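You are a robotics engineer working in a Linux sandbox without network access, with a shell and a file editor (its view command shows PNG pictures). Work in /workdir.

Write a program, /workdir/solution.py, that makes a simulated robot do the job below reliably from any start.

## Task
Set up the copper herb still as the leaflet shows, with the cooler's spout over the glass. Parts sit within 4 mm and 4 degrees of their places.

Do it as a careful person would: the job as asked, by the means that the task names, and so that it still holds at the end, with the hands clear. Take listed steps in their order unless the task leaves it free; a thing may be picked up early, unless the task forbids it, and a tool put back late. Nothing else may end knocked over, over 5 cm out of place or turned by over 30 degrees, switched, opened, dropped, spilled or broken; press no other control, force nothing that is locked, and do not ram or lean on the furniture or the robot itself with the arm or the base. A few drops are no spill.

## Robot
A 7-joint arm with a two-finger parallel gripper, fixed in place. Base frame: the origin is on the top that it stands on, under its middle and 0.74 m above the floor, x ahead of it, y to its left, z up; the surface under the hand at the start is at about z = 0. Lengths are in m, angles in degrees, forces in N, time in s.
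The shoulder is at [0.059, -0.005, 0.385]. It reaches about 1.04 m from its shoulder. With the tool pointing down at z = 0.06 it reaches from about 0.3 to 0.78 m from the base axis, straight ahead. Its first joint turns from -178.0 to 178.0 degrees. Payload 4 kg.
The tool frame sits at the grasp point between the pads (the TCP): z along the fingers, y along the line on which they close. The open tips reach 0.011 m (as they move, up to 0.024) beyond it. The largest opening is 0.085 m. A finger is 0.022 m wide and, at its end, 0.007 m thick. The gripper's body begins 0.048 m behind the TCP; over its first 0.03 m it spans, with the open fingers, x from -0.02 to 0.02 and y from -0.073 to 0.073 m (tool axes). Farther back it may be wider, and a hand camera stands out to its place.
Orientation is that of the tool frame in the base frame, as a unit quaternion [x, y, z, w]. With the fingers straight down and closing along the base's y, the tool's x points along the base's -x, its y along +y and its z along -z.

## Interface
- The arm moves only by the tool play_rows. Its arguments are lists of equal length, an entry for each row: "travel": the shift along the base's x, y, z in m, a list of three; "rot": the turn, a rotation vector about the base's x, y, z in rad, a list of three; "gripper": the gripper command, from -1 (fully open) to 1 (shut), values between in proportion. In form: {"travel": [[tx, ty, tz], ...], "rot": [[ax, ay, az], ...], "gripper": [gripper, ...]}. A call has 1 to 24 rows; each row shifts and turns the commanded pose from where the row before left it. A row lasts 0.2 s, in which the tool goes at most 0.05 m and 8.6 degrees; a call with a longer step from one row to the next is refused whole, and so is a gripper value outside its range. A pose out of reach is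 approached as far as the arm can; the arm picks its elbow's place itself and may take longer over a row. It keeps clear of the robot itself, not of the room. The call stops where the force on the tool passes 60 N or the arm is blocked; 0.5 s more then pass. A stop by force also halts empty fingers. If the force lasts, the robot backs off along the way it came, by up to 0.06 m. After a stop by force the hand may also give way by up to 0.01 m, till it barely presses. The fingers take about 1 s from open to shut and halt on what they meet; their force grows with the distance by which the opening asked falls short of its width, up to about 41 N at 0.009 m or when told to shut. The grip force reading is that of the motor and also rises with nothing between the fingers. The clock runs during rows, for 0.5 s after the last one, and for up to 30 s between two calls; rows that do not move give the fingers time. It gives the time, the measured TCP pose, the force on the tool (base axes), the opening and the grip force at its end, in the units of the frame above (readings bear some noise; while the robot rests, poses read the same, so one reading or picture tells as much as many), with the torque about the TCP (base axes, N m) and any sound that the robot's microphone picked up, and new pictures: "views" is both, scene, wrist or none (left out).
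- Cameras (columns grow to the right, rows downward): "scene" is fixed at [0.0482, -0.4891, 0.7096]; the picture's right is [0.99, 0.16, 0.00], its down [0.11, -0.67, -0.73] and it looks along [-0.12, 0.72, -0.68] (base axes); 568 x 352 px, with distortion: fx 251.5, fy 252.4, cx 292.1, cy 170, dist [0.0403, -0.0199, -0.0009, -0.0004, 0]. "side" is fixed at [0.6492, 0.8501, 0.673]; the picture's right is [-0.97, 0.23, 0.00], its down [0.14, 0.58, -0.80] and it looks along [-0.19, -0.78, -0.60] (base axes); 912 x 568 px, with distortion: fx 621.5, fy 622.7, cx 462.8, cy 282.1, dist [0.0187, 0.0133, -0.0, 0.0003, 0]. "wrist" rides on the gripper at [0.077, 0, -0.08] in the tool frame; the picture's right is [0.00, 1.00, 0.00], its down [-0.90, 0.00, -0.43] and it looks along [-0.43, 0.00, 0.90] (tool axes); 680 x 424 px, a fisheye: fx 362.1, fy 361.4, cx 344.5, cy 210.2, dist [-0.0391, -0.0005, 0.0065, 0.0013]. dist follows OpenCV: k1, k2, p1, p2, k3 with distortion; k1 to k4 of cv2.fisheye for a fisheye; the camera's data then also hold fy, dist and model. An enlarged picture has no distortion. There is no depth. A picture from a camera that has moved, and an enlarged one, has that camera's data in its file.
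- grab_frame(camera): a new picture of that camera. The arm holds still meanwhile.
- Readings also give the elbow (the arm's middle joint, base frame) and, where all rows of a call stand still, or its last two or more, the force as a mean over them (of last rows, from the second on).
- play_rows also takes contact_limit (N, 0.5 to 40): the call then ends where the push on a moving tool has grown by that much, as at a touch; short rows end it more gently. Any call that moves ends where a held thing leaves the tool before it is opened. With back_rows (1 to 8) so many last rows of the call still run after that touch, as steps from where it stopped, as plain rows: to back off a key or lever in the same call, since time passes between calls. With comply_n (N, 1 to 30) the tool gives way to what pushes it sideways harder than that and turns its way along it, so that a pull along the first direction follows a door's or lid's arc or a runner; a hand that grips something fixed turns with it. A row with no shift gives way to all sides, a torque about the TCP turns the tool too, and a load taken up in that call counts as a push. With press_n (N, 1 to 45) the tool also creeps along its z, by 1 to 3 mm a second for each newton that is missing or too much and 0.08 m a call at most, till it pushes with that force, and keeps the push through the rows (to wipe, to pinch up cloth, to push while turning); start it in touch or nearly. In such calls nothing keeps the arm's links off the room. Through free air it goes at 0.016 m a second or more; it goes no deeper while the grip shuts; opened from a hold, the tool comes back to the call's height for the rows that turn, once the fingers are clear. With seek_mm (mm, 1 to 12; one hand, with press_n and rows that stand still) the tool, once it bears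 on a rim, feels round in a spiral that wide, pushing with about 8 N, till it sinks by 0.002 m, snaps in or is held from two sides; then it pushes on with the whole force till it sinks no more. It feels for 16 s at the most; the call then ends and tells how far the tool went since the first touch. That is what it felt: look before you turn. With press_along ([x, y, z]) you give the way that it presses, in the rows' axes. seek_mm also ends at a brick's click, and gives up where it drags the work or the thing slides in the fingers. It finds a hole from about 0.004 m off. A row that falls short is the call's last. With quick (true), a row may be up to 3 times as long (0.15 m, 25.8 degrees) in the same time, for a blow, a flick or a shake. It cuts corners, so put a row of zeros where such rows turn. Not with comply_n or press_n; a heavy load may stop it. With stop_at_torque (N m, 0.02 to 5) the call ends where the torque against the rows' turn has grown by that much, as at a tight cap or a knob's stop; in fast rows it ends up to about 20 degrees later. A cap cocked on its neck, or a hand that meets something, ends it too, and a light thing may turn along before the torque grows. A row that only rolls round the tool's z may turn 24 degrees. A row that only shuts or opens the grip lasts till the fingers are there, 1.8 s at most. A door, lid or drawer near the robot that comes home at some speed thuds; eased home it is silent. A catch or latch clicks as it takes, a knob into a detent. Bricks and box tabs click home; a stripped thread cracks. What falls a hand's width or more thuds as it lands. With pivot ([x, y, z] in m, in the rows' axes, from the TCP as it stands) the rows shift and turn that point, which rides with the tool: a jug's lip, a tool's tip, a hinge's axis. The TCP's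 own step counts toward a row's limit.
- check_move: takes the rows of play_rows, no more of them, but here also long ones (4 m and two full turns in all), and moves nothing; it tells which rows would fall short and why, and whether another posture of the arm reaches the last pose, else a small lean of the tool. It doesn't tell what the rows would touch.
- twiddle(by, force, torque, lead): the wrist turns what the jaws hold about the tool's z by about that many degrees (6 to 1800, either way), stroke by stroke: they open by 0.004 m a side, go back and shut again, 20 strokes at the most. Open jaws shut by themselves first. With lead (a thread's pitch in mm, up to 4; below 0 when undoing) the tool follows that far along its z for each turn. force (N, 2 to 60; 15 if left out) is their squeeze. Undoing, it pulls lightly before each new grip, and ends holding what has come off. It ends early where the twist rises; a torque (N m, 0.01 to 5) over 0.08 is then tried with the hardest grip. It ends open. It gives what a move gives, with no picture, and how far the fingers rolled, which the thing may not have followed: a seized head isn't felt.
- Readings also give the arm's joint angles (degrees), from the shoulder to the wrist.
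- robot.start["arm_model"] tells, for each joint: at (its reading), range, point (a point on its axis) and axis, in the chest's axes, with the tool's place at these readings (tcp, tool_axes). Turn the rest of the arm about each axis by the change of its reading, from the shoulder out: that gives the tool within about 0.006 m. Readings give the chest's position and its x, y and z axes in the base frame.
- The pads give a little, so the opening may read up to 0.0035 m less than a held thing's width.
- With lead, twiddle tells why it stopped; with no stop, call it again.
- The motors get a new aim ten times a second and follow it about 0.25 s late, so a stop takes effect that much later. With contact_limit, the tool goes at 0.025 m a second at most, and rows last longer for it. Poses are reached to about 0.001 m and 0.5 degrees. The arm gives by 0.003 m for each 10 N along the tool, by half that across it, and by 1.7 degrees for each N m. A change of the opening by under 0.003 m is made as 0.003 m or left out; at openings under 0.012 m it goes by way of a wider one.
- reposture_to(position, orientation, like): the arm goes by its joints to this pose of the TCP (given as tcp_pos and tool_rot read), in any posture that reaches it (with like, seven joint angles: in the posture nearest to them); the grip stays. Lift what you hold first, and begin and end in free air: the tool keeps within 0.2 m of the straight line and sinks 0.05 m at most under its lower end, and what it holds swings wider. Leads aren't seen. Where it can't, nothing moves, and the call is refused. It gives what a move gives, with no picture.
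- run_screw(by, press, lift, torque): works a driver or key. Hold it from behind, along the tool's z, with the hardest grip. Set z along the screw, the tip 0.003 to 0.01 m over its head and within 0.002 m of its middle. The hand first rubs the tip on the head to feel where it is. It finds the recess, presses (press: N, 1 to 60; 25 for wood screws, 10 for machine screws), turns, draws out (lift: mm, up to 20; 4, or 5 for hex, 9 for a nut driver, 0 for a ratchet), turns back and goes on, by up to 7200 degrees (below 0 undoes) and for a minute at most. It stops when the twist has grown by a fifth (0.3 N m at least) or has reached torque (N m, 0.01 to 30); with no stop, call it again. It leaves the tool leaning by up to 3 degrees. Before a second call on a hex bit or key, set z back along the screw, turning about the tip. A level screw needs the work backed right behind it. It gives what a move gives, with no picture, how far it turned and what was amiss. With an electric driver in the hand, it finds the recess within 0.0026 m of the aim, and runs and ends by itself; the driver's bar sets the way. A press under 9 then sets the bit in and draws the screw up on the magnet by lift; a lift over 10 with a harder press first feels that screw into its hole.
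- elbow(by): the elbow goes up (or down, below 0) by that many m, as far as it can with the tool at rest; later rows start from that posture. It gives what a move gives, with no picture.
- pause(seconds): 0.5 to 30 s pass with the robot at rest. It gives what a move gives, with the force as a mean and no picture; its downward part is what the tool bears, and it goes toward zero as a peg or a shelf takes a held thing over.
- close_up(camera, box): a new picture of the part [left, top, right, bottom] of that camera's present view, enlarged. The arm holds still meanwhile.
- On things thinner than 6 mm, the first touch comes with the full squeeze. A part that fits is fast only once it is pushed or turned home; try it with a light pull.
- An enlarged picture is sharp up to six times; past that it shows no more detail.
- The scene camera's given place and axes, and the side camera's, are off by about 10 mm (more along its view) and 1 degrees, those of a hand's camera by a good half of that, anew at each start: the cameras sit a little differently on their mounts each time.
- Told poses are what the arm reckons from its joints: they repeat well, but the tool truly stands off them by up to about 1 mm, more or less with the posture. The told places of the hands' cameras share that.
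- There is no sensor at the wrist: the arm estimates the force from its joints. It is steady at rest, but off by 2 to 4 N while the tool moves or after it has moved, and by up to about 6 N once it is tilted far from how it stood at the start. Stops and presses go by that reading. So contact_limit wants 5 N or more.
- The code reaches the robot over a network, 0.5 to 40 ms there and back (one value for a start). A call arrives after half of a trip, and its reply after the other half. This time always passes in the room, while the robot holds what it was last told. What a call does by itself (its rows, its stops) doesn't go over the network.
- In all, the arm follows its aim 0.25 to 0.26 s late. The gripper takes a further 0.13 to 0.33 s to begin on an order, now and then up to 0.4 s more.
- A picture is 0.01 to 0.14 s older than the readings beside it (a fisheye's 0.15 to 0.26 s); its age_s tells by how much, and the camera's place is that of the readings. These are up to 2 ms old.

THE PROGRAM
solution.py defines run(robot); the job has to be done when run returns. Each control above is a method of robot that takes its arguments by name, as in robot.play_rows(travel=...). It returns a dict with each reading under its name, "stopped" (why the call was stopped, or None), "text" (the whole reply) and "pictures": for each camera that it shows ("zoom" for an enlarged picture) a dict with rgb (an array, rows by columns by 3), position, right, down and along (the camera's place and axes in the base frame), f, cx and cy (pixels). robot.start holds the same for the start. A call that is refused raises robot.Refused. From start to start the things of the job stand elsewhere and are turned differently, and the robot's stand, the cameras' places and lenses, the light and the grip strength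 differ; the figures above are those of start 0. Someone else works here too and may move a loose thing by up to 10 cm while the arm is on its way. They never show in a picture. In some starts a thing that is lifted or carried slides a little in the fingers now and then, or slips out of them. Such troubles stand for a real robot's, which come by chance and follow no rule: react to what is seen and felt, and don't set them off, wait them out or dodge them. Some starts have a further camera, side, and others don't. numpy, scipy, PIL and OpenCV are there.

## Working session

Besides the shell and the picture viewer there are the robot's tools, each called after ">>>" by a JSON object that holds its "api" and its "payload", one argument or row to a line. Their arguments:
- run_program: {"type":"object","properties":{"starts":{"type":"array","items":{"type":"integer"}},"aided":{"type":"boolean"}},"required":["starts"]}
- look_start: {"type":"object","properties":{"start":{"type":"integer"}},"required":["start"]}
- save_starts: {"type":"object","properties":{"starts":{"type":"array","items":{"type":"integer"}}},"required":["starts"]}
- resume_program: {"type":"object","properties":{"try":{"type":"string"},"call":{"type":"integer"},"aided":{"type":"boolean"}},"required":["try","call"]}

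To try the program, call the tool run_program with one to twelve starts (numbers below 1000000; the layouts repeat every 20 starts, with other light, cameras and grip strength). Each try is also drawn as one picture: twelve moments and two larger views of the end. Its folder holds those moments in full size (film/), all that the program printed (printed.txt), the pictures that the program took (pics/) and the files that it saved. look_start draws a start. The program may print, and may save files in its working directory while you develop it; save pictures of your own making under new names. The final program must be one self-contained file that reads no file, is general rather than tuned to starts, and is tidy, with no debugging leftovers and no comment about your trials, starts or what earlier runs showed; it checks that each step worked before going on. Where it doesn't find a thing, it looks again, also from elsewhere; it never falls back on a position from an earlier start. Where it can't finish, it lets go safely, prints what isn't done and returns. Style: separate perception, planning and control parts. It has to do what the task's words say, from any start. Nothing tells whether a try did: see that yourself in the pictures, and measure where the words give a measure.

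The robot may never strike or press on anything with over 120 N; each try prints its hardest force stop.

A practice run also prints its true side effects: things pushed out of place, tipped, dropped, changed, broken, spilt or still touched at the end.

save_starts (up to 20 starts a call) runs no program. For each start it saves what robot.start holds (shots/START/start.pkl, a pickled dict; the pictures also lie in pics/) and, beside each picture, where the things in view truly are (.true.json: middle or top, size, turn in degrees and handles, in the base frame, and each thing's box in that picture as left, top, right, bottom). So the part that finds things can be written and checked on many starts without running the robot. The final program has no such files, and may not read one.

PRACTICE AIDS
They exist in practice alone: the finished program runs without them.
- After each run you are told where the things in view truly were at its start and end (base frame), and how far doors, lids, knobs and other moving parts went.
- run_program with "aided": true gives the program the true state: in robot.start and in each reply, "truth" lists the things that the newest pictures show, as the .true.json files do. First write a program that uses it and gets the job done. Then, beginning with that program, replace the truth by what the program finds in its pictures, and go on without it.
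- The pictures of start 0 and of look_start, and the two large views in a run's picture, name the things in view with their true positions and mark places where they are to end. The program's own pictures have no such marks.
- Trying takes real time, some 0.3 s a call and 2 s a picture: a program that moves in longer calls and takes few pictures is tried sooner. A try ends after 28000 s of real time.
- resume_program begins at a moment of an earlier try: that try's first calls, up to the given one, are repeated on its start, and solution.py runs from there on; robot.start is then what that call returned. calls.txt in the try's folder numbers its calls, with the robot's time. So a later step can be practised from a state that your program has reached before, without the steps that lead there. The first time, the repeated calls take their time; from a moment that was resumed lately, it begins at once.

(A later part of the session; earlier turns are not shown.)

```bash
cd /workdir && cat src/10_geometry.py src/20_kit.py
```

```text
import functools
import itertools
from dataclasses import dataclass

import cv2
import numpy as np
from scipy import ndimage
from scipy.optimize import least_squares
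from scipy.spatial.transform import Rotation

DEBUG = False  # DEV
MM = 1e-3
DEG = np.pi / 180
EX, EY, EZ = np.eye(3)


# ======================================================================================
# Geometry: poses are 4 x 4 matrices, lengths are in metres and angles in radians
# ======================================================================================

def unit(v):
    return v / np.maximum(np.linalg.norm(v, axis=-1, keepdims=True), 1e-12)


def wrap(angle):
    return (angle + np.pi) % (2 * np.pi) - np.pi


def turn(rotvec):
    return cv2.Rodrigues(np.asarray(rotvec, float))[0]


def rotvec_of(matrix):
    return Rotation.from_matrix(matrix).as_rotvec()


def pose_of(position=(0, 0, 0), rotation=np.eye(3)):
    pose = np.eye(4)
    pose[:3, :3], pose[:3, 3] = rotation, position
    return pose


def upright(x, y, z=0.0, yaw=0.0):
    return pose_of((x, y, z), turn(yaw * EZ))


def inverse(pose):
    return pose_of(-pose[:3, :3].T @ pose[:3, 3], pose[:3, :3].T)


def apply(pose, points):
    return np.asarray(points) @ pose[:3, :3].T + pose[:3, 3]


def shifted(pose, shift):
    return pose_of(pose[:3, 3] + shift, pose[:3, :3])


def turned(pose, rotvec, pivot):
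    rotation = turn(rotvec)
    return pose_of(pivot + rotation @ (pose[:3, 3] - pivot), rotation @ pose[:3, :3])


def yaw_of(pose):
    return np.arctan2(pose[1, 0], pose[0, 0])


def lean_of(pose):
    return np.arccos(np.clip(pose[2, 2], -1, 1))


def heading(angle):
    return np.array([np.cos(angle), np.sin(angle), 0.0])


def gap_between(a, b):
    """Distance and angle between two poses."""
    return np.linalg.norm(a[:3, 3] - b[:3, 3]), np.linalg.norm(rotvec_of(a[:3, :3] @ b[:3, :3].T))


# ======================================================================================
# Shapes: solids that know their inside, their surface and their outline from any eye
# ======================================================================================

def ring_points(radius, z, spacing):
    """Points on a circle about the z axis, and their outward directions."""
    count = max(12, int(2 * np.pi * radius / spacing))
    angle = (np.arange(count) + 0.5) * 2 * np.pi / count
    out = np.column_stack([np.cos(angle), np.sin(angle), np.zeros(count)])
    return radius * out + z * EZ, out


def line_points(a, b, spacing):
    count = max(1, int(round(np.linalg.norm(b - a) / spacing)))
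    return a + np.outer((np.arange(count) + 0.5) / count, b - a)


class Lathe:
    """A solid of revolution. The profile (r, z in mm) runs anticlockwise round its section."""
    CELL = 0.25 * MM

    def __init__(self, profile, at=(0, 0, 0), creases=(), sides=True, clear=False):
        self.profile = np.array(profile, float) * MM
        self.at = np.array(at, float) * MM
        self.creases, self.sides, self.clear = creases, sides, clear
        self.low, (radius, high) = self.profile[:, 1].min(), self.profile.max(axis=0)
        self.centre = self.at + EZ * (self.low + high) / 2
        self.bound = np.hypot(radius, (high - self.low) / 2)
        cells = (self.profile - (0, self.low)) / self.CELL
        self.section = np.zeros((int(cells[:, 1].max()) + 4, int(cells[:, 0].max()) + 3), np.uint8)
        cv2.fillPoly(self.section, [np.round(cells + (0, 1)).astype(np.int32)], 1)
        step = np.roll(self.profile, -1, axis=0) - self.profile
        self.normals = unit(np.column_stack([step[:, 1], -step[:, 0]]))

    def inside(self, points):
        p = points - self.at
        rows, columns = self.section.shape
        column = np.minimum(np.hypot(p[..., 0], p[..., 1]) / self.CELL + 0.5, columns - 1)
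        row = np.clip((p[..., 2] - self.low) / self.CELL + 1.5, 0, rows - 1)
        return self.section[row.astype(int), column.astype(int)] > 0

    def surface(self, spacing):
        rings = []
        for a, b in zip(self.profile, np.roll(self.profile, -1, axis=0)):
            for r, z in np.vstack([a, line_points(a, b, spacing)]):
                rings.append(ring_points(r, z, spacing)[0])
        return np.vstack(rings) + self.at

    def outline(self, eye, spacing):
        """Yields (points, tangents, outward normals) of the edges that an eye might see."""
        eye = eye - self.at
        for i, (r, z) in enumerate(self.profile):
            if r == 0:
                continue
            points, out = ring_points(r, z, spacing)
            before, after = (n[0] * out + n[1] * EZ for n in self.normals[[i - 1, i]])
            front_before, front_after = (np.sum(n * (eye - points), axis=1) > 0 for n in (before, after))
            keep = front_before | front_after if i in self.creases else front_before != front_after
            keep |= self.clear and i in self.creases
            yield points[keep] + self.at, np.cross(EZ, out[keep]), unit(before + after)[keep]
        if not self.sides:
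            return
        bearing, offset = np.arctan2(eye[1], eye[0]), np.hypot(eye[0], eye[1])
        for a, b, n in zip(self.profile, np.roll(self.profile, -1, axis=0), self.normals):
            facing = n[0] * a[0] + n[1] * (a[1] - eye[2])
            if n[0] <= 0 or abs(facing) >= n[0] * offset or np.linalg.norm(b - a) < 2 * MM:
                continue
            for sign in (-1, 1):
                out = heading(bearing + sign * np.arccos(facing / (n[0] * offset)))
                start, end = a[0] * out + a[1] * EZ, b[0] * out + b[1] * EZ
                points = line_points(start, end, spacing)
                ones = np.ones((len(points), 1))
                yield points + self.at, ones * unit(end - start), ones * (n[0] * out + n[1] * EZ)


class Tube:
    """A round bar along a path (mm)."""
    clear = False

    def __init__(self, path, radius):
        self.path, self.radius = np.array(path, float) * MM, radius * MM
        self.centre = (self.path.min(axis=0) + self.path.max(axis=0)) / 2
        self.bound = np.linalg.norm(self.path - self.centre, axis=1).max() + self.radius

    def inside(self, points):
        hit = np.zeros(points.shape[:-1], bool)
        for a, b in zip(self.path, self.path[1:]):
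            share = np.clip((points - a) @ (b - a) / np.sum((b - a) ** 2), 0, 1)
            hit |= np.sum((points - a - share[..., None] * (b - a)) ** 2, axis=-1) < self.radius ** 2
        return hit

    def surface(self, spacing):
        axis = np.vstack([line_points(a, b, spacing) for a, b in zip(self.path, self.path[1:])])
        return np.vstack([axis + self.radius * out for out in np.vstack([np.eye(3), -np.eye(3)])])

    def outline(self, eye, spacing):
        for a, b in zip(self.path, self.path[1:]):
            axis, along = line_points(a, b, spacing), unit(b - a)
            across = (eye - axis) - np.outer((eye - axis) @ along, along)
            sine = np.minimum(self.radius / np.linalg.norm(across, axis=1, keepdims=True), 1)
            keep = np.abs(unit(eye - axis) @ along) < 0.96
            for sign in (-1, 1):
                out = sine * unit(across) + sign * np.sqrt(1 - sine ** 2) * np.cross(along, unit(across))
                yield (axis + self.radius * out)[keep], np.tile(along, (keep.sum(), 1)), out[keep]


class Block:
    """A box between two corners (mm), turned by yaw (degrees) about an upright axis at a place."""
    clear = False

    def __init__(self, low, high, yaw=0.0, at=(0, 0, 0), edges=True):
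        low, high = np.array(low, float) * MM, np.array(high, float) * MM
        self.axes, self.edges = turn(yaw * DEG * EZ), edges
        self.centre, self.half = self.axes @ (low + high) / 2 + np.array(at) * MM, np.abs(high - low) / 2
        self.bound = np.linalg.norm(self.half)

    def inside(self, points):
        return np.all(np.abs((points - self.centre) @ self.axes) < self.half, axis=-1)

    def surface(self, spacing):
        ticks = [np.linspace(-h, h, int(np.ceil(2 * h / spacing)) + 1) for h in self.half]
        grid = np.stack(np.meshgrid(*ticks), axis=-1).reshape(-1, 3)
        return grid[np.any(np.abs(grid) > self.half - 1e-9, axis=1)] @ self.axes.T + self.centre

    def outline(self, eye, spacing):
        if not self.edges:
            return
        for k, s, t in itertools.product(range(3), (-1, 1), (-1, 1)):
            i, j = (k + 1) % 3, (k + 2) % 3
            first, second, along = s * self.axes[:, i], t * self.axes[:, j], self.axes[:, k]
            middle = self.centre + first * self.half[i] + second * self.half[j]
            if (first @ (eye - middle) > 0) != (second @ (eye - middle) > 0):
                points = line_points(middle - along * self.half[k], middle + along * self.half[k], spacing)
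                ones = np.ones((len(points), 1))
                yield points, ones * along, ones * unit(first + second)


def hidden(points, eye, bodies):
    """Which points are hidden from the eye by the bodies, a list of (solids, pose)."""
    blocked = np.zeros(len(points), bool)
    for solids, pose in bodies:
        start, local_eye = apply(inverse(pose), points), apply(inverse(pose), eye)
        ray, length = unit(local_eye - start), np.linalg.norm(local_eye - start, axis=1)
        for solid in solids:
            nearest = np.sum((solid.centre - start) * ray, axis=1)
            chord = solid.bound ** 2 - np.sum((solid.centre - start) ** 2, axis=1) + nearest ** 2
            half = np.sqrt(np.maximum(chord, 0))
            near, far = np.maximum(nearest - half, 0), np.minimum(nearest + half, length)
            test = np.flatnonzero((chord > 0) & (near < far) & ~blocked)
            if solid.clear or not len(test):
                continue
            steps = np.linspace(0, 1, int(np.clip(solid.bound / (0.7 * MM), 12, 90)))
            depth = near[test, None] + np.outer(far[test] - near[test], steps)
            blocked[test] = solid.inside(start[test, None] + depth[..., None] * ray[test, None]).any(axis=1)
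    return blocked


# ======================================================================================
# The kit and the hand (shapes in mm; a part's frame lies under its axis, z up)
# ======================================================================================

COPPER, BRASS, GREEN, IRON = range(4)


@dataclass(eq=False)
class Part:
    name: str
    solids: list
    marks: tuple = ()        # (material, points that show it from most sides), the main material first
    width: float = 0.0       # of the stretch that the pads hold
    hold: tuple = (0, 0, 0)  # the point between the pads
    floor: float = 0.0       # the pads stay above this height
    round: bool = True       # its turn about z doesn't matter

    def __post_init__(self):
        self.width, self.floor, self.hold = self.width * MM, self.floor * MM, np.array(self.hold) * MM
        self.skin = np.vstack([solid.surface(4 * MM) for solid in self.solids])
        self.centre = (self.skin.min(axis=0) + self.skin.max(axis=0)) / 2
        self.radius = np.linalg.norm(self.skin - self.centre, axis=1).max()


def rings(*circles, x=0):
    return np.vstack([ring_points(r * MM, z * MM, 10 * MM)[0] for r, z in circles]) + x * MM * EX


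def along(path):
    path = np.array(path) * MM
    return np.vstack([line_points(a, b, 5 * MM) for a, b in zip(path, path[1:])])


CRADLE_X, GLASS_X = 135, 202
PIPE_PATH = [(-67.5, 0, 82), (-67.5, 0, 112), (-66, 0, 117.5), (-62, 0, 121.8), (-57.5, 0, 123.7), (-53, 0, 123.5),
             (54, 0, 85.5), (61, 0, 81.7), (65.8, 0, 75.5), (67.5, 0, 68), (67.5, 0, 33)]
SPOUT_PATH = [(30, 0, 19), (63.5, 0, 14.7), (67, 0, 11.5), (67, 0, 5)]
SPIGOT = [(0, 0), (3, 0), (4, 2), (4, 12), (9, 12), (9, 15), (0, 15)]

BASE = Part("still base", [
    Block((-60, -62, 0), (240, 62, 15)),
    Lathe([(24.9, 15), (39.3, 15), (39.3, 19.6), (37.4, 23), (26.7, 23), (24.9, 19.6)], creases=(0, 1, 3, 4)),
    Lathe([(21.3, 15), (26.1, 15), (26.1, 21), (22.8, 21), (21.3, 19.5)], (GLASS_X, 0, 0), creases=(0, 1, 2, 3)),
    Lathe([(0, 15), (22, 15), (22, 19), (6.8, 27), (6.8, 96.4), (33.6, 96.4), (33.6, 100.4), (0, 100.4)],
          (CRADLE_X, 0, 0)),
    *(Block((30.5, -10, 100.4), (33.5, 10, 116), yaw, (CRADLE_X, 0, 0), edges=False)
      for yaw in (-115, -45, 45, 115, 180))],
    [(IRON, along([(-53, -55, 15), (233, -55, 15), (233, 55, 15), (-53, 55, 15), (-53, -55, 15)])[::3]),
     (BRASS, rings((32, 23)))], round=False)
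BURNER = Part("spirit burner", [
    Lathe([(0, 0), (23.9, 0), (24, 22), (22.1, 24), (9, 25), (9, 31), (8, 32), (4, 33), (4, 39.5), (0, 40)],
          creases=(1, 2, 3, 4))],
    [(BRASS, rings((20, 8), (20, 20), (13, 22)))], width=48, hold=(0, 0, 16), floor=11)
GLASS = Part("glass", [
    Lathe([(0, 0), (19.4, 0), (24, 68), (21.5, 68), (17.8, 7.8), (0, 7.8)], creases=(1, 2, 3, 4), clear=True)],
    [(GREEN, rings((10, 20), (14, 38), (16, 54), (8, 64), (18, 66)))], width=48, hold=(0, 0, 63), floor=30)
STAND = Part("pot stand", [
    Lathe([(40.2, 0), (44.7, 0), (44.7, 11.7), (40.2, 11.7)], creases=(0, 1, 2, 3)),
    Lathe([(40.2, 46), (44.7, 46), (44.7, 58), (41.1, 58), (40.2, 57)], creases=(0, 1, 2, 3))],
    [(IRON, rings((42.5, 6), (42.5, 52)))], width=6, hold=(0, 41.7, 52), floor=30)
POT = Part("pot", [
    Lathe([(0, 0), (38.5, 0), (47.3, 6.7), (55.4, 26), (52.5, 47.4), (49, 54), (28.1, 72), (28.1, 94), (25.5, 94),
           (25.5, 60), (0, 60)], creases=(6, 7, 8))],
    [(COPPER, rings((42, 12), (51, 28), (47, 47), (24, 70), (24, 90)))], width=56, hold=(0, 0, 84), floor=73)
BASKET = Part("herb basket", [
    Lathe([(0, 0), (22.7, 0), (23.9, 1.6), (24.6, 28), (28.2, 28), (28.2, 43), (24.7, 43), (23.7, 41.8), (23.7, 28),
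           (0, 28)], creases=(4, 5, 6, 7))],
    [(BRASS, rings((26, 32), (26, 41))), (GREEN, rings((6, 34), (14, 34)))], width=56, hold=(0, 0, 36), floor=30)
DOME = Part("dome", [
    Lathe([(0, 0), (21.7, 0), (22.2, 6), (29.5, 9), (39.4, 23.3), (40.9, 32.3), (35.8, 46), (31.8, 51.2), (10.5, 66),
           (10.5, 88), (7.1, 88), (5.1, 86), (5.1, 74), (0, 74)], creases=(8, 9, 10, 11))],
    [(COPPER, rings((24, 12), (37, 29), (31, 45), (16, 54))), (BRASS, rings((8, 84)))],
    width=21, hold=(0, 0, 78), floor=68)
CAN = Part("cooler without its spout", [
    Lathe([(0, 0), (29, 0), (29, 75), (27, 75), (27, 3), (0, 3)], creases=(1, 2, 3)),
    Lathe([(0, 88), (10.5, 88), (10.5, 105), (7.1, 105), (5.1, 103), (5.1, 91), (0, 91)], creases=(1, 2, 3, 4))],
    [(COPPER, rings((25, 6), (25, 38), (25, 70))), (BRASS, rings((8, 101)))])
COOLER = Part("cooler", [*CAN.solids, Tube(SPOUT_PATH, 2.8)], CAN.marks,
              width=58, hold=(0, 0, 66), floor=40, round=False)
PIPE = Part("pipe", [
    Tube(PIPE_PATH, 6), Lathe(SPIGOT, (-67.5, 0, 67), creases=(4, 5)), Lathe(SPIGOT, (67.5, 0, 18), creases=(4, 5))],
    [(COPPER, along(PIPE_PATH))], width=12, hold=(0, 0, 104.6), round=False)
REST = Part("pipe rest", [
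    Block((-90, -28, 0), (90, 28, 10)),
    Lathe([(0, 10), (13.5, 10), (13.5, 79), (0, 79)], (-67.5, 0, 0)),
    Lathe([(0, 10), (13.5, 10), (13.5, 30), (0, 30)], (67.5, 0, 0))], round=False)
PEDESTAL = Part("robot's pedestal", [
    Block((-90, -130, 0), (120, 216, 100)),
    Lathe([(0, 100), (50, 100), (50, 440), (0, 440)], (60, 0, 0)),
    Lathe([(0, 100), (35, 100), (35, 900), (0, 900)], (-60, 170, 0))], [(IRON, None)])

# The leaflet's steps: each part's place along and above the base, how deep it sits, and what it is centred on.
SEATS = {BURNER: (0, 15, 8, ()), GLASS: (GLASS_X, 15, 6, ()), STAND: (0, 15, 8, ()), POT: (0, 66, 7, (STAND,)),
         BASKET: (0, 132, 28, (POT,)), DOME: (0, 166, 9, (BASKET,)), COOLER: (CRADLE_X, 100.4, 16, ()),
         PIPE: (CRADLE_X / 2, 175, 12, (DOME, COOLER))}

SHOULDER = np.array([0.06, 0.0, 0.0])
WIDEST = 85 * MM
DOWN = np.diag([1.0, -1.0, -1.0])


def tip_reach(opening):
    """How far the finger tips stand out beyond the TCP."""
    return np.sqrt((57.15 * MM) ** 2 - (opening / 2 - 5 * MM) ** 2) - 32.3 * MM


def finger_solids(opening):
    half, tip = opening / 2 / MM, tip_reach(opening) / MM
    return [Block((-x, side * (half + near), tip - back), (x, side * (half + far), tip - front))
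            for side in (-1, 1)
            for x, near, far, back, front in ((11.5, 0, 7, 38, 0), (10, 7, 14.5, 45, 6), (19, 0, 20, 62, 43),
                                              (12, 20, 31, 62, 45))]


def linkage_solids(opening):
    """The links from the fingers to the palm, as steps."""
    half, base = opening / 2 / MM, tip_reach(opening) / MM - 50
    return [Block((-20, side * (inner - 3), z - 10), (20, side * max(62, half + 31), z))
            for side in (-1, 1) for z in (base - 8, base - 18)
            for inner in [np.interp(z - 10, (-77, base), (5, half))]]


def hand_solids(opening):
    """Fingers, linkage, palm, wrist and the cameras' housings, in the tool frame."""
    span = max(62, opening / 2 / MM + 31)
    return finger_solids(opening) + linkage_solids(opening) + [
        Block((-20, -span, -95), (20, span, -49)),
        Lathe([(0, -350), (46, -350), (46, -240), (40, -100), (0, -100)]),
        Block((60, -18, -125), (98, 18, -82)),
        Block((30, -47, -166), (79, 47, -134)),
        Block((-56, -18, -121), (-30, 18, -82))]
```

```bash
cd /workdir && cat src/30_views.py src/31_fitting.py
```

```text
# ======================================================================================
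# Perception: pictures and their colours
# ======================================================================================

def ramp(x, low, high):
    return np.clip((x - low) / (high - low), 0, 1)


def disc(radius):
    return cv2.getStructuringElement(cv2.MORPH_ELLIPSE, (2 * radius + 1,) * 2)


def hues_of(rgb):
    """Redness, goldenness and lightness, mixed so that shade changes the first two little."""
    r, g, b = cv2.split(np.log(cv2.GaussianBlur(rgb.astype(np.float32), (0, 0), 0.8) + 10))
    light = (r + g + b) / 3
    return np.dstack([r - g - 0.35 * (g - b), g - b + 0.3 * (light - 5), light])


def roughness_of(light):
    return cv2.GaussianBlur(np.abs(light - cv2.GaussianBlur(light, (0, 0), 2.5)), (0, 0), 3)


@functools.lru_cache(maxsize=500)
def coarse_surface(solid):
    return solid.surface(10 * MM)


class Camera:
    """The hand camera: how it truly sits in the tool frame, and the hues in which it shows wood."""
    PITCH = np.arcsin(0.43)
    NOMINAL = pose_of((0.0768, 0, -0.08), np.column_stack([
        EY, (-np.cos(PITCH), 0, -np.sin(PITCH)), (-np.sin(PITCH), 0, np.cos(PITCH))]))
    TOLERANCE = np.array([6 * MM] * 3 + [0.6 * DEG] * 3)

    def __init__(self, table_picture):
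        self.pose = self.NOMINAL
        hues = hues_of(table_picture)
        smooth = hues[(roughness_of(hues[..., 2]) < 0.03) & (np.abs(hues[..., 0]) < 0.12) & (hues[..., 2] > 4.2)]
        gold = np.percentile(smooth[:, 1], 90)
        for _ in range(5):
            self.wood = np.median(smooth[np.abs(smooth[:, 1] - gold) < 0.06], axis=0)
            gold = self.wood[1]

    def adjust(self, step):
        self.pose = self.pose @ pose_of(step[:3], turn(step[3:]))


class View:
    """A picture of the hand camera, fisheye or enlarged, with the hand as it stood."""

    def __init__(self, picture, camera, tcp, opening):
        self.rgb, self.camera, self.opening = picture["rgb"], camera, opening
        axes = Rotation.from_matrix(np.column_stack([picture[name] for name in ("right", "down", "along")]))
        self.tool = pose_of(tcp, axes.as_matrix() @ Camera.NOMINAL[:3, :3].T)
        self.focal = np.array([picture["f"], picture.get("fy", picture["f"])])
        self.middle = np.array([picture["cx"], picture["cy"]])
        self.bend = np.array(picture["dist"]) if picture.get("model") == "fisheye" else None
        self.size = np.array(self.rgb.shape[1::-1])
        self.masks = {}

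    @property
    def pose(self):
        return self.tool @ self.camera.pose

    @property
    def eye(self):
        return self.pose[:3, 3]

    def project(self, points, pose=None):
        p = apply(inverse(self.pose if pose is None else pose), points)
        if self.bend is None:
            scale = 1 / np.maximum(p[..., 2], 1e-3)
        else:
            radius = np.maximum(np.hypot(p[..., 0], p[..., 1]), 1e-9)
            angle = np.minimum(np.arctan2(radius, p[..., 2]), 1.3)
            scale = angle * np.polyval(np.r_[self.bend[::-1], 1], angle ** 2) / radius
        return p[..., :2] * scale[..., None] * self.focal + self.middle

    def silhouette(self, bodies):
        """Where the bodies, a list of (solids, pose), stand in the picture; hollows count as filled."""
        mask = np.zeros(self.rgb.shape[:2], np.uint8)
        for solids, pose in bodies:
            for solid in solids:
                pixels = self.project(apply(pose, coarse_surface(solid)))
                cv2.fillConvexPoly(mask, cv2.convexHull(np.round(pixels).astype(np.int32)), 1)
        return mask

    @property
    def open_mask(self):
        """Where the picture shows the world and not the hand or the lens's rim."""
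        key = np.round(self.camera.pose / (2 * MM))[:3, 3].tobytes()
        if key not in self.masks:
            mask = 1 - self.silhouette([(finger_solids(self.opening) + linkage_solids(self.opening), self.tool)])
            if self.bend is not None:
                mask &= cv2.circle(np.zeros_like(mask), self.middle.astype(int), int(self.focal[0]), 1, -1)
            self.masks = {key: cv2.erode(mask, disc(4), borderValue=0)}
        return self.masks[key]

    def read(self, image, pixels):
        """An image's values at the pixels; those beyond it read as its border."""
        index = np.clip(np.round(pixels), 0, self.size - 1).astype(int)
        return image[index[..., 1], index[..., 0]]

    def shows(self, points):
        return self.read(self.open_mask, self.project(points)) > 0

    def tones(self):
        """The colours on a scale on which edges in shadow count like edges in the light."""
        return cv2.GaussianBlur(np.log(self.rgb.astype(np.float32) + 30), (0, 0), 0.7)

    @property
    def hues(self):
        return hues_of(self.rgb) - self.camera.wood

    def materials(self):
        """How much each pixel looks like copper, brass, green and iron."""
        red, gold, light = cv2.split(self.hues)
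        yellow = gold - 0.3 * light
        copper = ramp(red + 0.06 * np.minimum(light, 0), 0.09, 0.2)
        green = ramp(-red - 0.35 * np.maximum(yellow, 0) + 0.25 * np.minimum(yellow, 0), 0.0, 0.09)
        green *= ramp(-red, 0.04, 0.1) * ramp(red, -0.72, -0.58)
        brass = ramp(gold, 0.15, 0.35) * (1 - copper) * (1 - green)
        iron = ramp(-gold, 0.27, 0.4) * ramp(-light, 0.0, 0.35) * (1 - copper)
        return np.dstack([copper, brass, green, iron])

    def bare(self):
        """Where the picture shows the bare table."""
        red, gold, light = cv2.split(self.hues)
        wood = (red > -0.08) & (red < 0.08 + 0.05 * ramp(-light, 0, 0.5)) & (np.abs(gold - 0.025) < 0.125)
        wood &= (light > -1.2) & (roughness_of(light) < 0.035)
        return cv2.morphologyEx(wood.astype(np.uint8), cv2.MORPH_OPEN, disc(3))


# ======================================================================================
# Perception: laying a body's outline on the edges in the pictures
# ======================================================================================

class Outline:
    """The visible outline of a body in a view, and the picture's edges to either side of it."""
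    STEP = 0.5

    def __init__(self, view, solids, pose, reach, others=()):
        self.view = view
        eye = apply(inverse(pose), view.eye)
        spacing = max(2 * MM, 3 * np.linalg.norm(eye) / view.focal[0])
        pieces = [piece for solid in solids for piece in solid.outline(eye, spacing)]
        points, tangents, normals = (np.vstack(column) @ pose[:3, :3].T for column in zip(*pieces))
        points += pose[:3, 3]
        keep = view.shows(points)
        keep[keep] = ~hidden((points + 0.6 * MM * normals)[keep], view.eye, [(solids, pose), *others])
        self.points = points[keep]
        self.pixels = view.project(self.points)
        slope = np.stack([view.project(self.points + 1e-5 * axis) - self.pixels for axis in np.eye(3)], -1) / 1e-5
        self.along = unit(np.einsum("nij,nj->ni", slope, tangents[keep]))
        self.across = self.along[:, ::-1] * (1, -1)
        self.gain = np.einsum("ni,nij->nj", self.across, slope)
        self.scale = np.linalg.norm(self.gain, axis=1)
        if len(self.points):
            self.scan(reach)

    def scan(self, reach):
        half = int(np.ceil((reach * self.scale.max() + 3) / self.STEP))
        self.offsets = np.arange(-half, half + 1) * self.STEP
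        tones, colour = self.view.tones, 0
        for slide in (-2.4, -1.2, 0, 1.2, 2.4):
            at = (self.pixels + slide * self.along)[:, None] + self.offsets[:, None] * self.across[:, None]
            colour += cv2.remap(tones, at.astype(np.float32), None, cv2.INTER_CUBIC, borderMode=cv2.BORDER_REPLICATE)
        contrast = np.linalg.norm(ndimage.gaussian_filter1d(colour / 5, 1.2, axis=1, order=1), axis=2) / self.STEP
        self.contrast = contrast
        ridge = np.maximum(contrast - 0.8 * ndimage.uniform_filter1d(contrast, 17, axis=1), 0)
        self.strength = ridge / (ridge + 0.025)

    def rates(self, twists, pivot):
        """Pixels by which each point crosses its edge for each twist (shift, turn about the pivot)."""
        return np.hstack([self.gain, np.cross(self.points - pivot, self.gain)]) @ twists.T

    def camera_rates(self):
        return self.rates(-Camera.TOLERANCE[:, None] * np.kron(np.eye(2), self.view.pose[:3, :3].T), self.view.eye)

    def votes(self, shifts, slack):
        """Summed edge strength for each column of pixel shifts, allowing some slack (m)."""
        width = 2 * int(slack * np.median(self.scale) / self.STEP) + 1
        blurred = ndimage.uniform_filter1d(ndimage.maximum_filter1d(self.strength, width, axis=1), width, axis=1)
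        index = np.clip(np.round((shifts - self.offsets[0]) / self.STEP), 0, len(self.offsets) - 1)
        return np.take_along_axis(blurred, index.astype(int), axis=1).sum(axis=0)

    def nearest_edges(self, expected, slack):
        """For each point the offset and the merit of the likeliest edge near the expected offset."""
        left, mid, right = self.contrast[:, :-2], self.contrast[:, 1:-1], self.contrast[:, 2:]
        spread = np.maximum(slack * self.scale, 0.8)[:, None]
        closeness = np.exp(-0.5 * ((self.offsets[1:-1] - expected[:, None]) / spread) ** 2)
        merit = ((mid >= left) & (mid > right)) * self.strength[:, 1:-1] * closeness
        rows, best = np.arange(len(merit)), merit.argmax(axis=1)
        a, b, c = left[rows, best], mid[rows, best], right[rows, best]
        offset = self.offsets[best + 1] + self.STEP * np.clip(0.5 * (c - a) / np.maximum(2 * b - a - c, 1e-9), -1, 1)
        return offset, merit[rows, best]

    def support(self, expected, slack):
        """How much better each point finds an edge at the expected offset than beside it."""
        spread = np.maximum(slack * self.scale, 0.8)
        beside = [self.nearest_edges(expected + steps * spread, slack)[1] for steps in (-5, -3, 3, 5)]
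        return self.nearest_edges(expected, slack)[1] - np.median(beside, axis=0)


def outlines_of(views, solids, pose, reach, others=()):
    outlines = [Outline(view, solids, pose, reach, others) for view in views]
    return [outline for outline in outlines if len(outline.points) > 12]


def best_guess(outlines, rates, spread):
    """The step, in standard deviations, that gathers most votes; spread (m) is how far one moves the body."""
    random, count = np.random.default_rng(0), sum(len(outline.points) for outline in outlines)
    steps, width = random.uniform(-2.5, 2.5, (1500, rates[0].shape[1])), 0.35
    for _ in range(4):
        slack = max(0.6 * width * spread, 0.3 * MM)
        votes = sum(outline.votes(rate @ steps.T, slack) for outline, rate in zip(outlines, rates)) / count
        leaders = steps[np.argsort(0.002 * np.sum(steps ** 2, axis=1) - votes)[:25]]
        steps = np.clip(np.repeat(leaders, 24, axis=0) + random.normal(0, width, (600, len(leaders[0]))), -3, 3)
        width *= 0.55
    return leaders[0]


def solve_edges(outlines, rates, slack, step, expected):
    """Improves a step, in standard deviations from the expected one."""
    matrix = np.vstack(rates)
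    noise = np.concatenate([np.hypot(0.7, 0.4 * MM * outline.scale) for outline in outlines])
    for shrink in (1.6, 1.3, 1.0, 1.0, 1.0):
        found = [outline.nearest_edges(rate @ step, slack * shrink) for outline, rate in zip(outlines, rates)]
        offset, merit = (np.concatenate(column) for column in zip(*found))
        weighted = matrix * (merit / noise ** 2)[:, None]
        step = np.linalg.solve(weighted.T @ matrix + np.eye(len(step)), weighted.T @ offset + expected)
    return step


def freedom(shift, spin=(0, 0, 0), axes=np.eye(3)):
    """Twists of one standard deviation each, from shifts (mm) and turns (degrees) along the axes."""
    sizes = np.r_[np.multiply(shift, MM), np.multiply(spin, DEG)]
    return (sizes[:, None] * np.kron(np.eye(2), axes.T))[sizes > 0]


def sliding(part, shift, spin=3.0):
    """The freedom of a part that stands upright."""
    return freedom((shift, shift, 0), (0, 0, 0 if part.round else spin))


def twisted(pose, twist, pivot):
    return shifted(turned(pose, twist[3:], pivot), twist[:3])


@dataclass(eq=False)
class Sighting:
    """A fitted pose, how well edges and colours bear it out (0 to 1), and on how many points."""
    pose: np.ndarray
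    edges: float = 0.0
    colour: float = 0.0
    points: int = 0

    @property
    def sure(self):
        return self.edges > 0.15 and self.colour > 0.1 and self.points > 50


def colour_match(views, part, pose, others=()):
    """How far the part's marks show its main material."""
    material, marks = part.marks[0]
    marks, values = apply(pose, marks), []
    for view in views:
        seen = marks[view.shows(marks)]
        values += list(view.read(view.materials, view.project(seen[~hidden(seen, view.eye, others)]))[:, material])
    return float(np.mean(values)) if values else 0.0


def fit(views, part, pose, twists, others=(), pivot=None):
    """The pose near a given one, within the freedom of the twists, that suits the pictures best."""
    pivot = apply(pose, part.centre) if pivot is None else pivot
    arms = apply(pose, part.skin[::7]) - pivot
    spread = np.linalg.norm(twists[:, None, :3] + np.cross(twists[:, None, 3:], arms), axis=2).mean(axis=1).max()
    total = np.zeros(len(twists))
    for reach, slack in ((3.5 * spread, 1.0 * MM), (3 * MM, 0.7 * MM), (3.5 * MM, 0.5 * MM)):
        outlines = outlines_of(views, part.solids, twisted(pose, total @ twists, pivot), reach, others)
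        if not outlines:
            return Sighting(pose)
        rates = [outline.rates(twists, pivot + total @ twists[:, :3]) for outline in outlines]
        step = 0 * total if total.any() else best_guess(outlines, rates, spread)
        step = solve_edges(outlines, rates, slack, step, -total)
        total = total + step
    pose = twisted(pose, total @ twists, pivot)
    support = np.concatenate([outline.support(rate @ step, slack) for outline, rate in zip(outlines, rates)])
    return Sighting(pose, support.mean(), colour_match(views, part, pose, others), len(support))


def calibrate(views, camera, base):
    """Adjusts the camera's seat till all views see the base at one place, which is returned."""
    twists = sliding(BASE, 8, 1.5)
    for reach in np.array([30, 30, 8, 5, 3, 2]) * MM:
        outlines = [outline for outline in outlines_of(views, BASE.solids, base, reach) if len(outline.points) > 120]
        if not outlines:
            break
        pivot, step = apply(base, BASE.centre), np.zeros(9)
        own = [outline.rates(twists, pivot) for outline in outlines]
        rates = [np.hstack([outline.camera_rates(), rate]) for outline, rate in zip(outlines, own)]
        if reach > 10 * MM:
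            seen = np.concatenate([rate @ best_guess([outline], [rate], 8 * MM) for outline, rate in zip(outlines, own)])
            matrix, scale = np.vstack(rates), np.concatenate([outline.scale for outline in outlines]) * MM
            step = least_squares(lambda x: np.r_[(matrix @ x - seen) / scale, 2 * x], step, loss="soft_l1").x
        else:
            step = solve_edges(outlines, rates, reach / 4, step, step)
        camera.adjust(step[:6] * Camera.TOLERANCE)
        base = twisted(base, step[6:] @ twists, pivot)
    return base
```

```bash
cd /workdir && cat src/32_maps.py src/50_arm.py
```

```text
# ======================================================================================
# Perception: maps of the table from several pictures
# ======================================================================================

TALLEST = 0.28  # of what may stand on the table
WALL = 1.0      # the height that the room beyond the table is given


class Grid:
    """Square cells over the table; rows run along x and columns along y."""
    CELL, CORNER, SHAPE = 5 * MM, np.array([-0.4, -1.15]), (320, 460)

    @classmethod
    def cells(cls, points):
        index = np.clip((points[..., :2] - cls.CORNER) / cls.CELL + 0.5, 0, np.array(cls.SHAPE) - 1).astype(int)
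        return index[..., 0], index[..., 1]

    @classmethod
    @functools.lru_cache(maxsize=None)
    def centres(cls, merge=1):
        ticks = [(np.arange(count // merge) + 0.5) * merge - 0.5 for count in cls.SHAPE]
        flat = np.stack(np.meshgrid(*ticks, indexing="ij"), axis=-1) * cls.CELL + cls.CORNER
        return np.dstack([flat, np.zeros(flat.shape[:2])])

    @classmethod
    def laid_flat(cls, view, image, z):
        """An image of a view as it falls on the level plane at a height."""
        pixels = cv2.resize(view.project(cls.centres(4) + z * EZ).astype(np.float32), cls.SHAPE[::-1])
        return cv2.remap(image, pixels, None, cv2.INTER_LINEAR)

    @classmethod
    def heights(cls, bodies):
        """How high the bodies, a list of (part, pose), stand over each cell."""
        heights = np.zeros(cls.SHAPE, np.float32)
        for part, pose in bodies:
            points = apply(pose, part.skin)
            np.maximum.at(heights, cls.cells(points), points[:, 2])
        return heights


def table_top(views):
    """The cells of the table that the robot stands on, as far as the views show it."""
    wood = sum(Grid.laid_flat(view, view.bare & view.open_mask, 0) for view in views) > 0
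    wood = cv2.morphologyEx(wood.astype(np.uint8), cv2.MORPH_CLOSE, disc(3))
    wood = cv2.morphologyEx(wood, cv2.MORPH_OPEN, disc(4))
    _, labels, stats, _ = cv2.connectedComponentsWithStats(wood)
    near = np.linalg.norm(Grid.centres() - SHOULDER, axis=2) < 0.55
    stretches = [label for label in np.unique(labels[near]) if label and stats[label, cv2.CC_STAT_AREA] > 400]
    corners = np.vstack([np.argwhere(np.isin(labels, stretches)), Grid.cells(SHOULDER)])
    return cv2.fillConvexPoly(np.zeros_like(wood), cv2.convexHull(corners[:, ::-1].astype(np.int32)), 1)


class Clutter:
    """Where things other than the kit may stand: in the room through which no view has seen the table."""
    LEVELS = np.arange(0, TALLEST, 0.02)

    def __init__(self):
        self.clear = np.zeros((len(self.LEVELS), *Grid.SHAPE), np.uint8)
        self.hues = np.full((*Grid.SHAPE, 3), -1, np.float32)
        self.near_kit = np.zeros(Grid.SHAPE, bool)

    def add(self, views, bodies):
        """Takes in views, with the known bodies as they stood then."""
        self.near_kit |= cv2.dilate(Grid.heights(bodies), disc(9)) > 0
        for view in views:
            telling = cv2.morphologyEx(np.uint8(view.materials.max(axis=2) > 0.15), cv2.MORPH_OPEN, disc(1))
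            known = cv2.dilate(view.silhouette([(part.solids, pose) for part, pose in bodies]) & telling, disc(11))
            clear = (cv2.erode(view.bare, disc(1)) | known) & view.open_mask
            self.clear |= np.array([Grid.laid_flat(view, clear, z) for z in self.LEVELS])
            hues = Grid.laid_flat(view, cv2.GaussianBlur(view.hues, (0, 0), 2), 0.01)
            np.maximum(self.hues, hues, out=self.hues, where=Grid.laid_flat(view, view.open_mask, 0.01)[..., None] > 0)

    def faint_things(self):
        """The feet of clear things: compact patches of the table that look a little greyer from all sides."""
        gold = np.uint8(255 * ramp(self.hues[..., 1], -0.3, 0.2))
        greyer = (cv2.medianBlur(gold, 41) > gold + 20.0) & (self.hues[..., 1] > -0.2) & (self.hues[..., 2] < 0.25)
        patches = cv2.morphologyEx(np.uint8(greyer), cv2.MORPH_OPEN, disc(4))
        _, labels, stats, _ = cv2.connectedComponentsWithStats(patches)
        return np.isin(labels, np.flatnonzero(stats[:, cv2.CC_STAT_AREA] < 500)) & ~self.near_kit

    def heights(self, top):
        heights = np.float32(0.16) * cv2.dilate(np.uint8(self.faint_things()), disc(10))
        off_robot = cv2.dilate(Grid.heights([(PEDESTAL, np.eye(4))]), disc(4)) == 0
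        filled = np.ones(Grid.SHAPE, np.uint8)
        for z, clear in zip(self.LEVELS, self.clear):
            filled = cv2.morphologyEx(cv2.dilate(filled, disc(1)) * (off_robot & (clear == 0)), cv2.MORPH_OPEN, disc(2))
            if z > 0.03:
                heights = np.maximum(heights, np.float32(min(1.3 * z + 0.02, TALLEST)) * filled)
        return np.where(cv2.dilate(top, disc(10)), heights, np.float32(WALL))


class Evidence:
    """For each small cube over the table, the share of the views that show each material at it."""
    LAYER, LAYERS = 10 * MM, 14

    def __init__(self, views, ignored):
        """What the ignored bodies, a list of (solids, pose), cover in a view counts as not seen."""
        masks = [np.float32(view.open_mask > cv2.dilate(view.silhouette(ignored), disc(2))) for view in views]
        images = [view.materials * mask[..., None] for view, mask in zip(views, masks)]
        self.shares = np.zeros((4, self.LAYERS, *Grid.SHAPE), np.float32)
        for layer in range(self.LAYERS):
            seen, shown = (sum(Grid.laid_flat(*pair, (layer + 0.5) * self.LAYER) for pair in zip(views, stack))
                           for stack in (masks, images))
            self.shares[:, layer] = shown.transpose(2, 0, 1) / np.maximum(seen, 1.5)

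    def mean_at(self, material, points, cells):
        """The mean share at the points, with their origin put on each of the cells."""
        layer = np.clip(points[:, 2] / self.LAYER, 0, self.LAYERS - 1).astype(int)
        row, column = np.round(points[:, :2] / Grid.CELL).astype(int).T
        offsets = (layer * Grid.SHAPE[0] + row) * Grid.SHAPE[1] + column
        return self.shares[material].take(cells[:, None] + offsets, mode="clip").mean(axis=1)

    def likely_poses(self, part, attitudes, region, count):
        """(score, pose) for where, in a region of cells, the part's colours show and stop short round it."""
        main, marks = part.marks[0]
        near = cv2.dilate(np.uint8(self.shares[main].max(axis=0) > 0.3), disc(10))
        cells, found, best = np.flatnonzero(near & region), [], []
        for attitude in attitudes if len(cells) else ():
            score = sum(weight * self.mean_at(material, apply(attitude, points), cells)
                        for weight, (material, points) in zip((1, 0.4), part.marks))
            score -= self.mean_at(main, halo_of(apply(attitude, marks)), cells)
            found += [(score[k], shifted(attitude, Grid.centres().reshape(-1, 3)[cells[k]]))
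                      for k in np.argsort(-score)[:200]]
        for score, pose in sorted(found, key=lambda entry: -entry[0]):
            if len(best) == count or score < 0.1:
                break
            if not any(alike(part, pose, other, 25 * MM, 25 * DEG) for _, other in best):
                best.append((score, pose))
        return best


def halo_of(points):
    """Points a little outside the widest outline of a cloud, seen from above."""
    corners = points[cv2.convexHull(np.float32(points[:, :2]), returnPoints=False)[:, 0]]
    rim = np.vstack([line_points(a, b, 12 * MM) for a, b in zip(corners, np.roll(corners, -1, axis=0))])
    return rim + 12 * MM * np.cross(unit(np.roll(rim, -1, axis=0) - np.roll(rim, 1, axis=0)), EZ)


def alike(part, a, b, distance, angle):
    """Whether two poses of a part are the same to within a distance and an angle."""
    apart = np.linalg.norm(apply(a, part.centre) - apply(b, part.centre))
    return apart < distance and (lean_of(inverse(a) @ b) if part.round else gap_between(a, b)[1]) < angle


def standing(part):
    """The attitudes in which a part stands upright on the table, or the pipe on its rest."""
    return [upright(0, 0, 0, yaw) for yaw in np.arange(0, 1 if part.round else 360, 6) * DEG]


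def with_spout(views, pose, others):
    """The cooler's pose, turned about its axis till the spout lies on copper."""
    turns = [pose @ upright(0, 0, 0, yaw) for yaw in np.arange(0, 360, 3) * DEG]
    points = np.array([apply(turned_pose, along(SPOUT_PATH)[1:]) for turned_pose in turns])
    shown, seen = np.zeros((2, len(turns)))
    for view in views:
        pixels = view.project(points)
        free = view.read(view.open_mask > cv2.dilate(view.silhouette([(CAN.solids, pose)]), disc(2)), pixels)
        free &= ~hidden(points.reshape(-1, 3), view.eye, others).reshape(free.shape)
        shown += np.sum(view.read(view.materials[..., COPPER], pixels) * free, axis=1)
        seen += free.sum(axis=1)
    share = ndimage.uniform_filter1d(shown / (seen + 3), 3, mode="wrap")
    return turns[share.argmax()]


def candidates(part, views, region, bodies, count=4):
    """Sightings of a part in a region of cells, apart from the known bodies, the likeliest first."""
    shape = CAN if part is COOLER else part
    others = [(other.solids, pose) for other, pose in bodies]
    ignored = [(other.solids, pose) for other, pose in bodies if part.marks[0][0] in dict(other.marks)]
    rated = [(score, fit(views, shape, pose, sliding(shape, 5), others))
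             for score, pose in Evidence(views, ignored).likely_poses(shape, standing(shape), region, count)]
    DEBUG and print('     ', part.name, [(round(float(score), 2), round(float(seen.edges), 2), round(seen.colour, 2)) for score, seen in rated])  # DEV
    for _, seen in sorted(rated, key=lambda entry: -entry[0] * entry[1].edges):
        if seen.edges > 0.08 and seen.colour > 0.25:
            yield fit(views, part, with_spout(views, seen.pose, others), sliding(part, 1, 2), others) \
                if part is COOLER else seen


class Scene:
    """What is known of the table: its extent, where the parts are and how high other things stand."""

    def __init__(self):
        self.poses, self.seated = {PEDESTAL: np.eye(4)}, set()
        self.top, self.clutter = np.zeros(Grid.SHAPE, np.uint8), Clutter()
        self.clutter_heights = np.full(Grid.SHAPE, TALLEST, np.float32)

    @property
    def missing(self):
        return [part for part in (BASE, POT, DOME, COOLER, PIPE, STAND, BASKET, BURNER, GLASS) if part not in self.poses]

    def bodies(self, apart=None):
        return [(part, pose) for part, pose in self.poses.items() if part is not apart]

    def screens(self, apart=None):
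        return [(part.solids, pose) for part, pose in self.bodies(apart)]

    def map_clutter(self, views):
        self.clutter.add(views, self.bodies())
        self.clutter_heights = self.clutter.heights(self.top)

    def seat(self, part):
        """Where a part belongs, going by the base and the parts that it rests on."""
        x, z, _, bearers = SEATS[part]
        seat = self.poses[BASE] @ upright(x * MM, 0, z * MM)
        if bearers:
            centres = np.array([self.poses[bearer][:2, 3] for bearer in bearers])
            yaw = np.arctan2(*(centres[-1] - centres[0])[::-1])
            seat = upright(*centres.mean(axis=0), z * MM, yaw)
        return seat


# ======================================================================================
# Control: the arm
# ======================================================================================

class Trouble(Exception):
    """Something didn't go as planned."""


class Arm:
    """The robot's motions and pictures, with its latest readings."""

    def __init__(self, robot):
        self.robot, self.asked = robot, WIDEST
        self.read(robot.start)
        picture = robot.start["pictures"]["wrist"]
        self.camera = Camera(picture["rgb"])
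        self.first_view = self.view_of(picture)

    def read(self, reply):
        self.pose = pose_of(reply["tcp_pos"], Rotation.from_quat(reply["tool_rot"]).as_matrix())
        self.joints, self.width = np.radians(reply["joint angles"]), reply["grip_width"]
        self.force, self.stopped = np.array(reply["wrist_force"]), reply["stopped"]
        self.reply = reply

    def follow(self, poses, **options):
        """Runs through the poses, one to a row; False if the robot stopped on the way."""
        for first in range(0, len(poses), 24):
            chain = [self.pose, *straight(self.pose, poses[first], 0.048, 8.4 * DEG), *poses[first + 1:first + 24]]
            travel = [(b[:3, 3] - a[:3, 3]).tolist() for a, b in zip(chain, chain[1:])]
            rot = [rotvec_of(b[:3, :3] @ a[:3, :3].T).tolist() for a, b in zip(chain, chain[1:])]
            for rows in (slice(k, k + 24) for k in range(0, len(travel), 24)):
                grip = [1 - 2 * self.asked / WIDEST] * len(travel[rows])
                self.read(self.robot.play_rows(travel=travel[rows], rot=rot[rows], gripper=grip, **options))
                if self.stopped:
                    return False
            if gap_between(self.pose, chain[-1])[0] > 0.01:
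                return False
        return True

    def move(self, poses, **options):
        """Like follow, but the hand has to get to the last pose."""
        if not self.follow(poses, **options):
            raise Trouble(f"the hand didn't get through ({self.stopped or 'out of reach'})")

    def jaws(self, width):
        self.asked = float(np.clip(width, 0, WIDEST))
        still = [[0.0, 0.0, 0.0]]
        self.read(self.robot.play_rows(travel=still, rot=still, gripper=[1 - 2 * self.asked / WIDEST]))

    def reposture(self, pose, joints):
        try:
            self.read(self.robot.reposture_to(position=pose[:3, 3].tolist(), like=np.degrees(joints).tolist(),
                                              orientation=Rotation.from_matrix(pose[:3, :3]).as_quat().tolist()))
        except self.robot.Refused:
            log('REFUSED', __import__('sys').exc_info()[1])  # DEV
            return False
        return not self.stopped

    def settle(self):
        """Lets the arm come to rest, since a picture is older than the readings beside it."""
        self.read(self.robot.pause(seconds=0.5))

    def view_of(self, picture):
        return View(picture, self.camera, self.pose[:3, 3], self.width)

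    def picture(self):
        self.settle()
        return self.view_of(self.robot.grab_frame(camera="wrist")["pictures"]["wrist"])

    def close_up(self, points):
        """An enlarged picture that takes in the points."""
        self.settle()
        size = self.first_view.size
        pixels = np.clip(self.first_view.project(points, self.pose @ self.camera.pose), 0, size)
        middle, half = (pixels.min(axis=0) + pixels.max(axis=0)) / 2, max(np.ptp(pixels, axis=0).max() / 2 + 20, 57)
        box = np.r_[np.maximum(middle - half, 0), np.minimum(middle + half, size)]
        return self.view_of(self.robot.close_up(camera="wrist", box=[int(side) for side in box])["pictures"]["zoom"])
```

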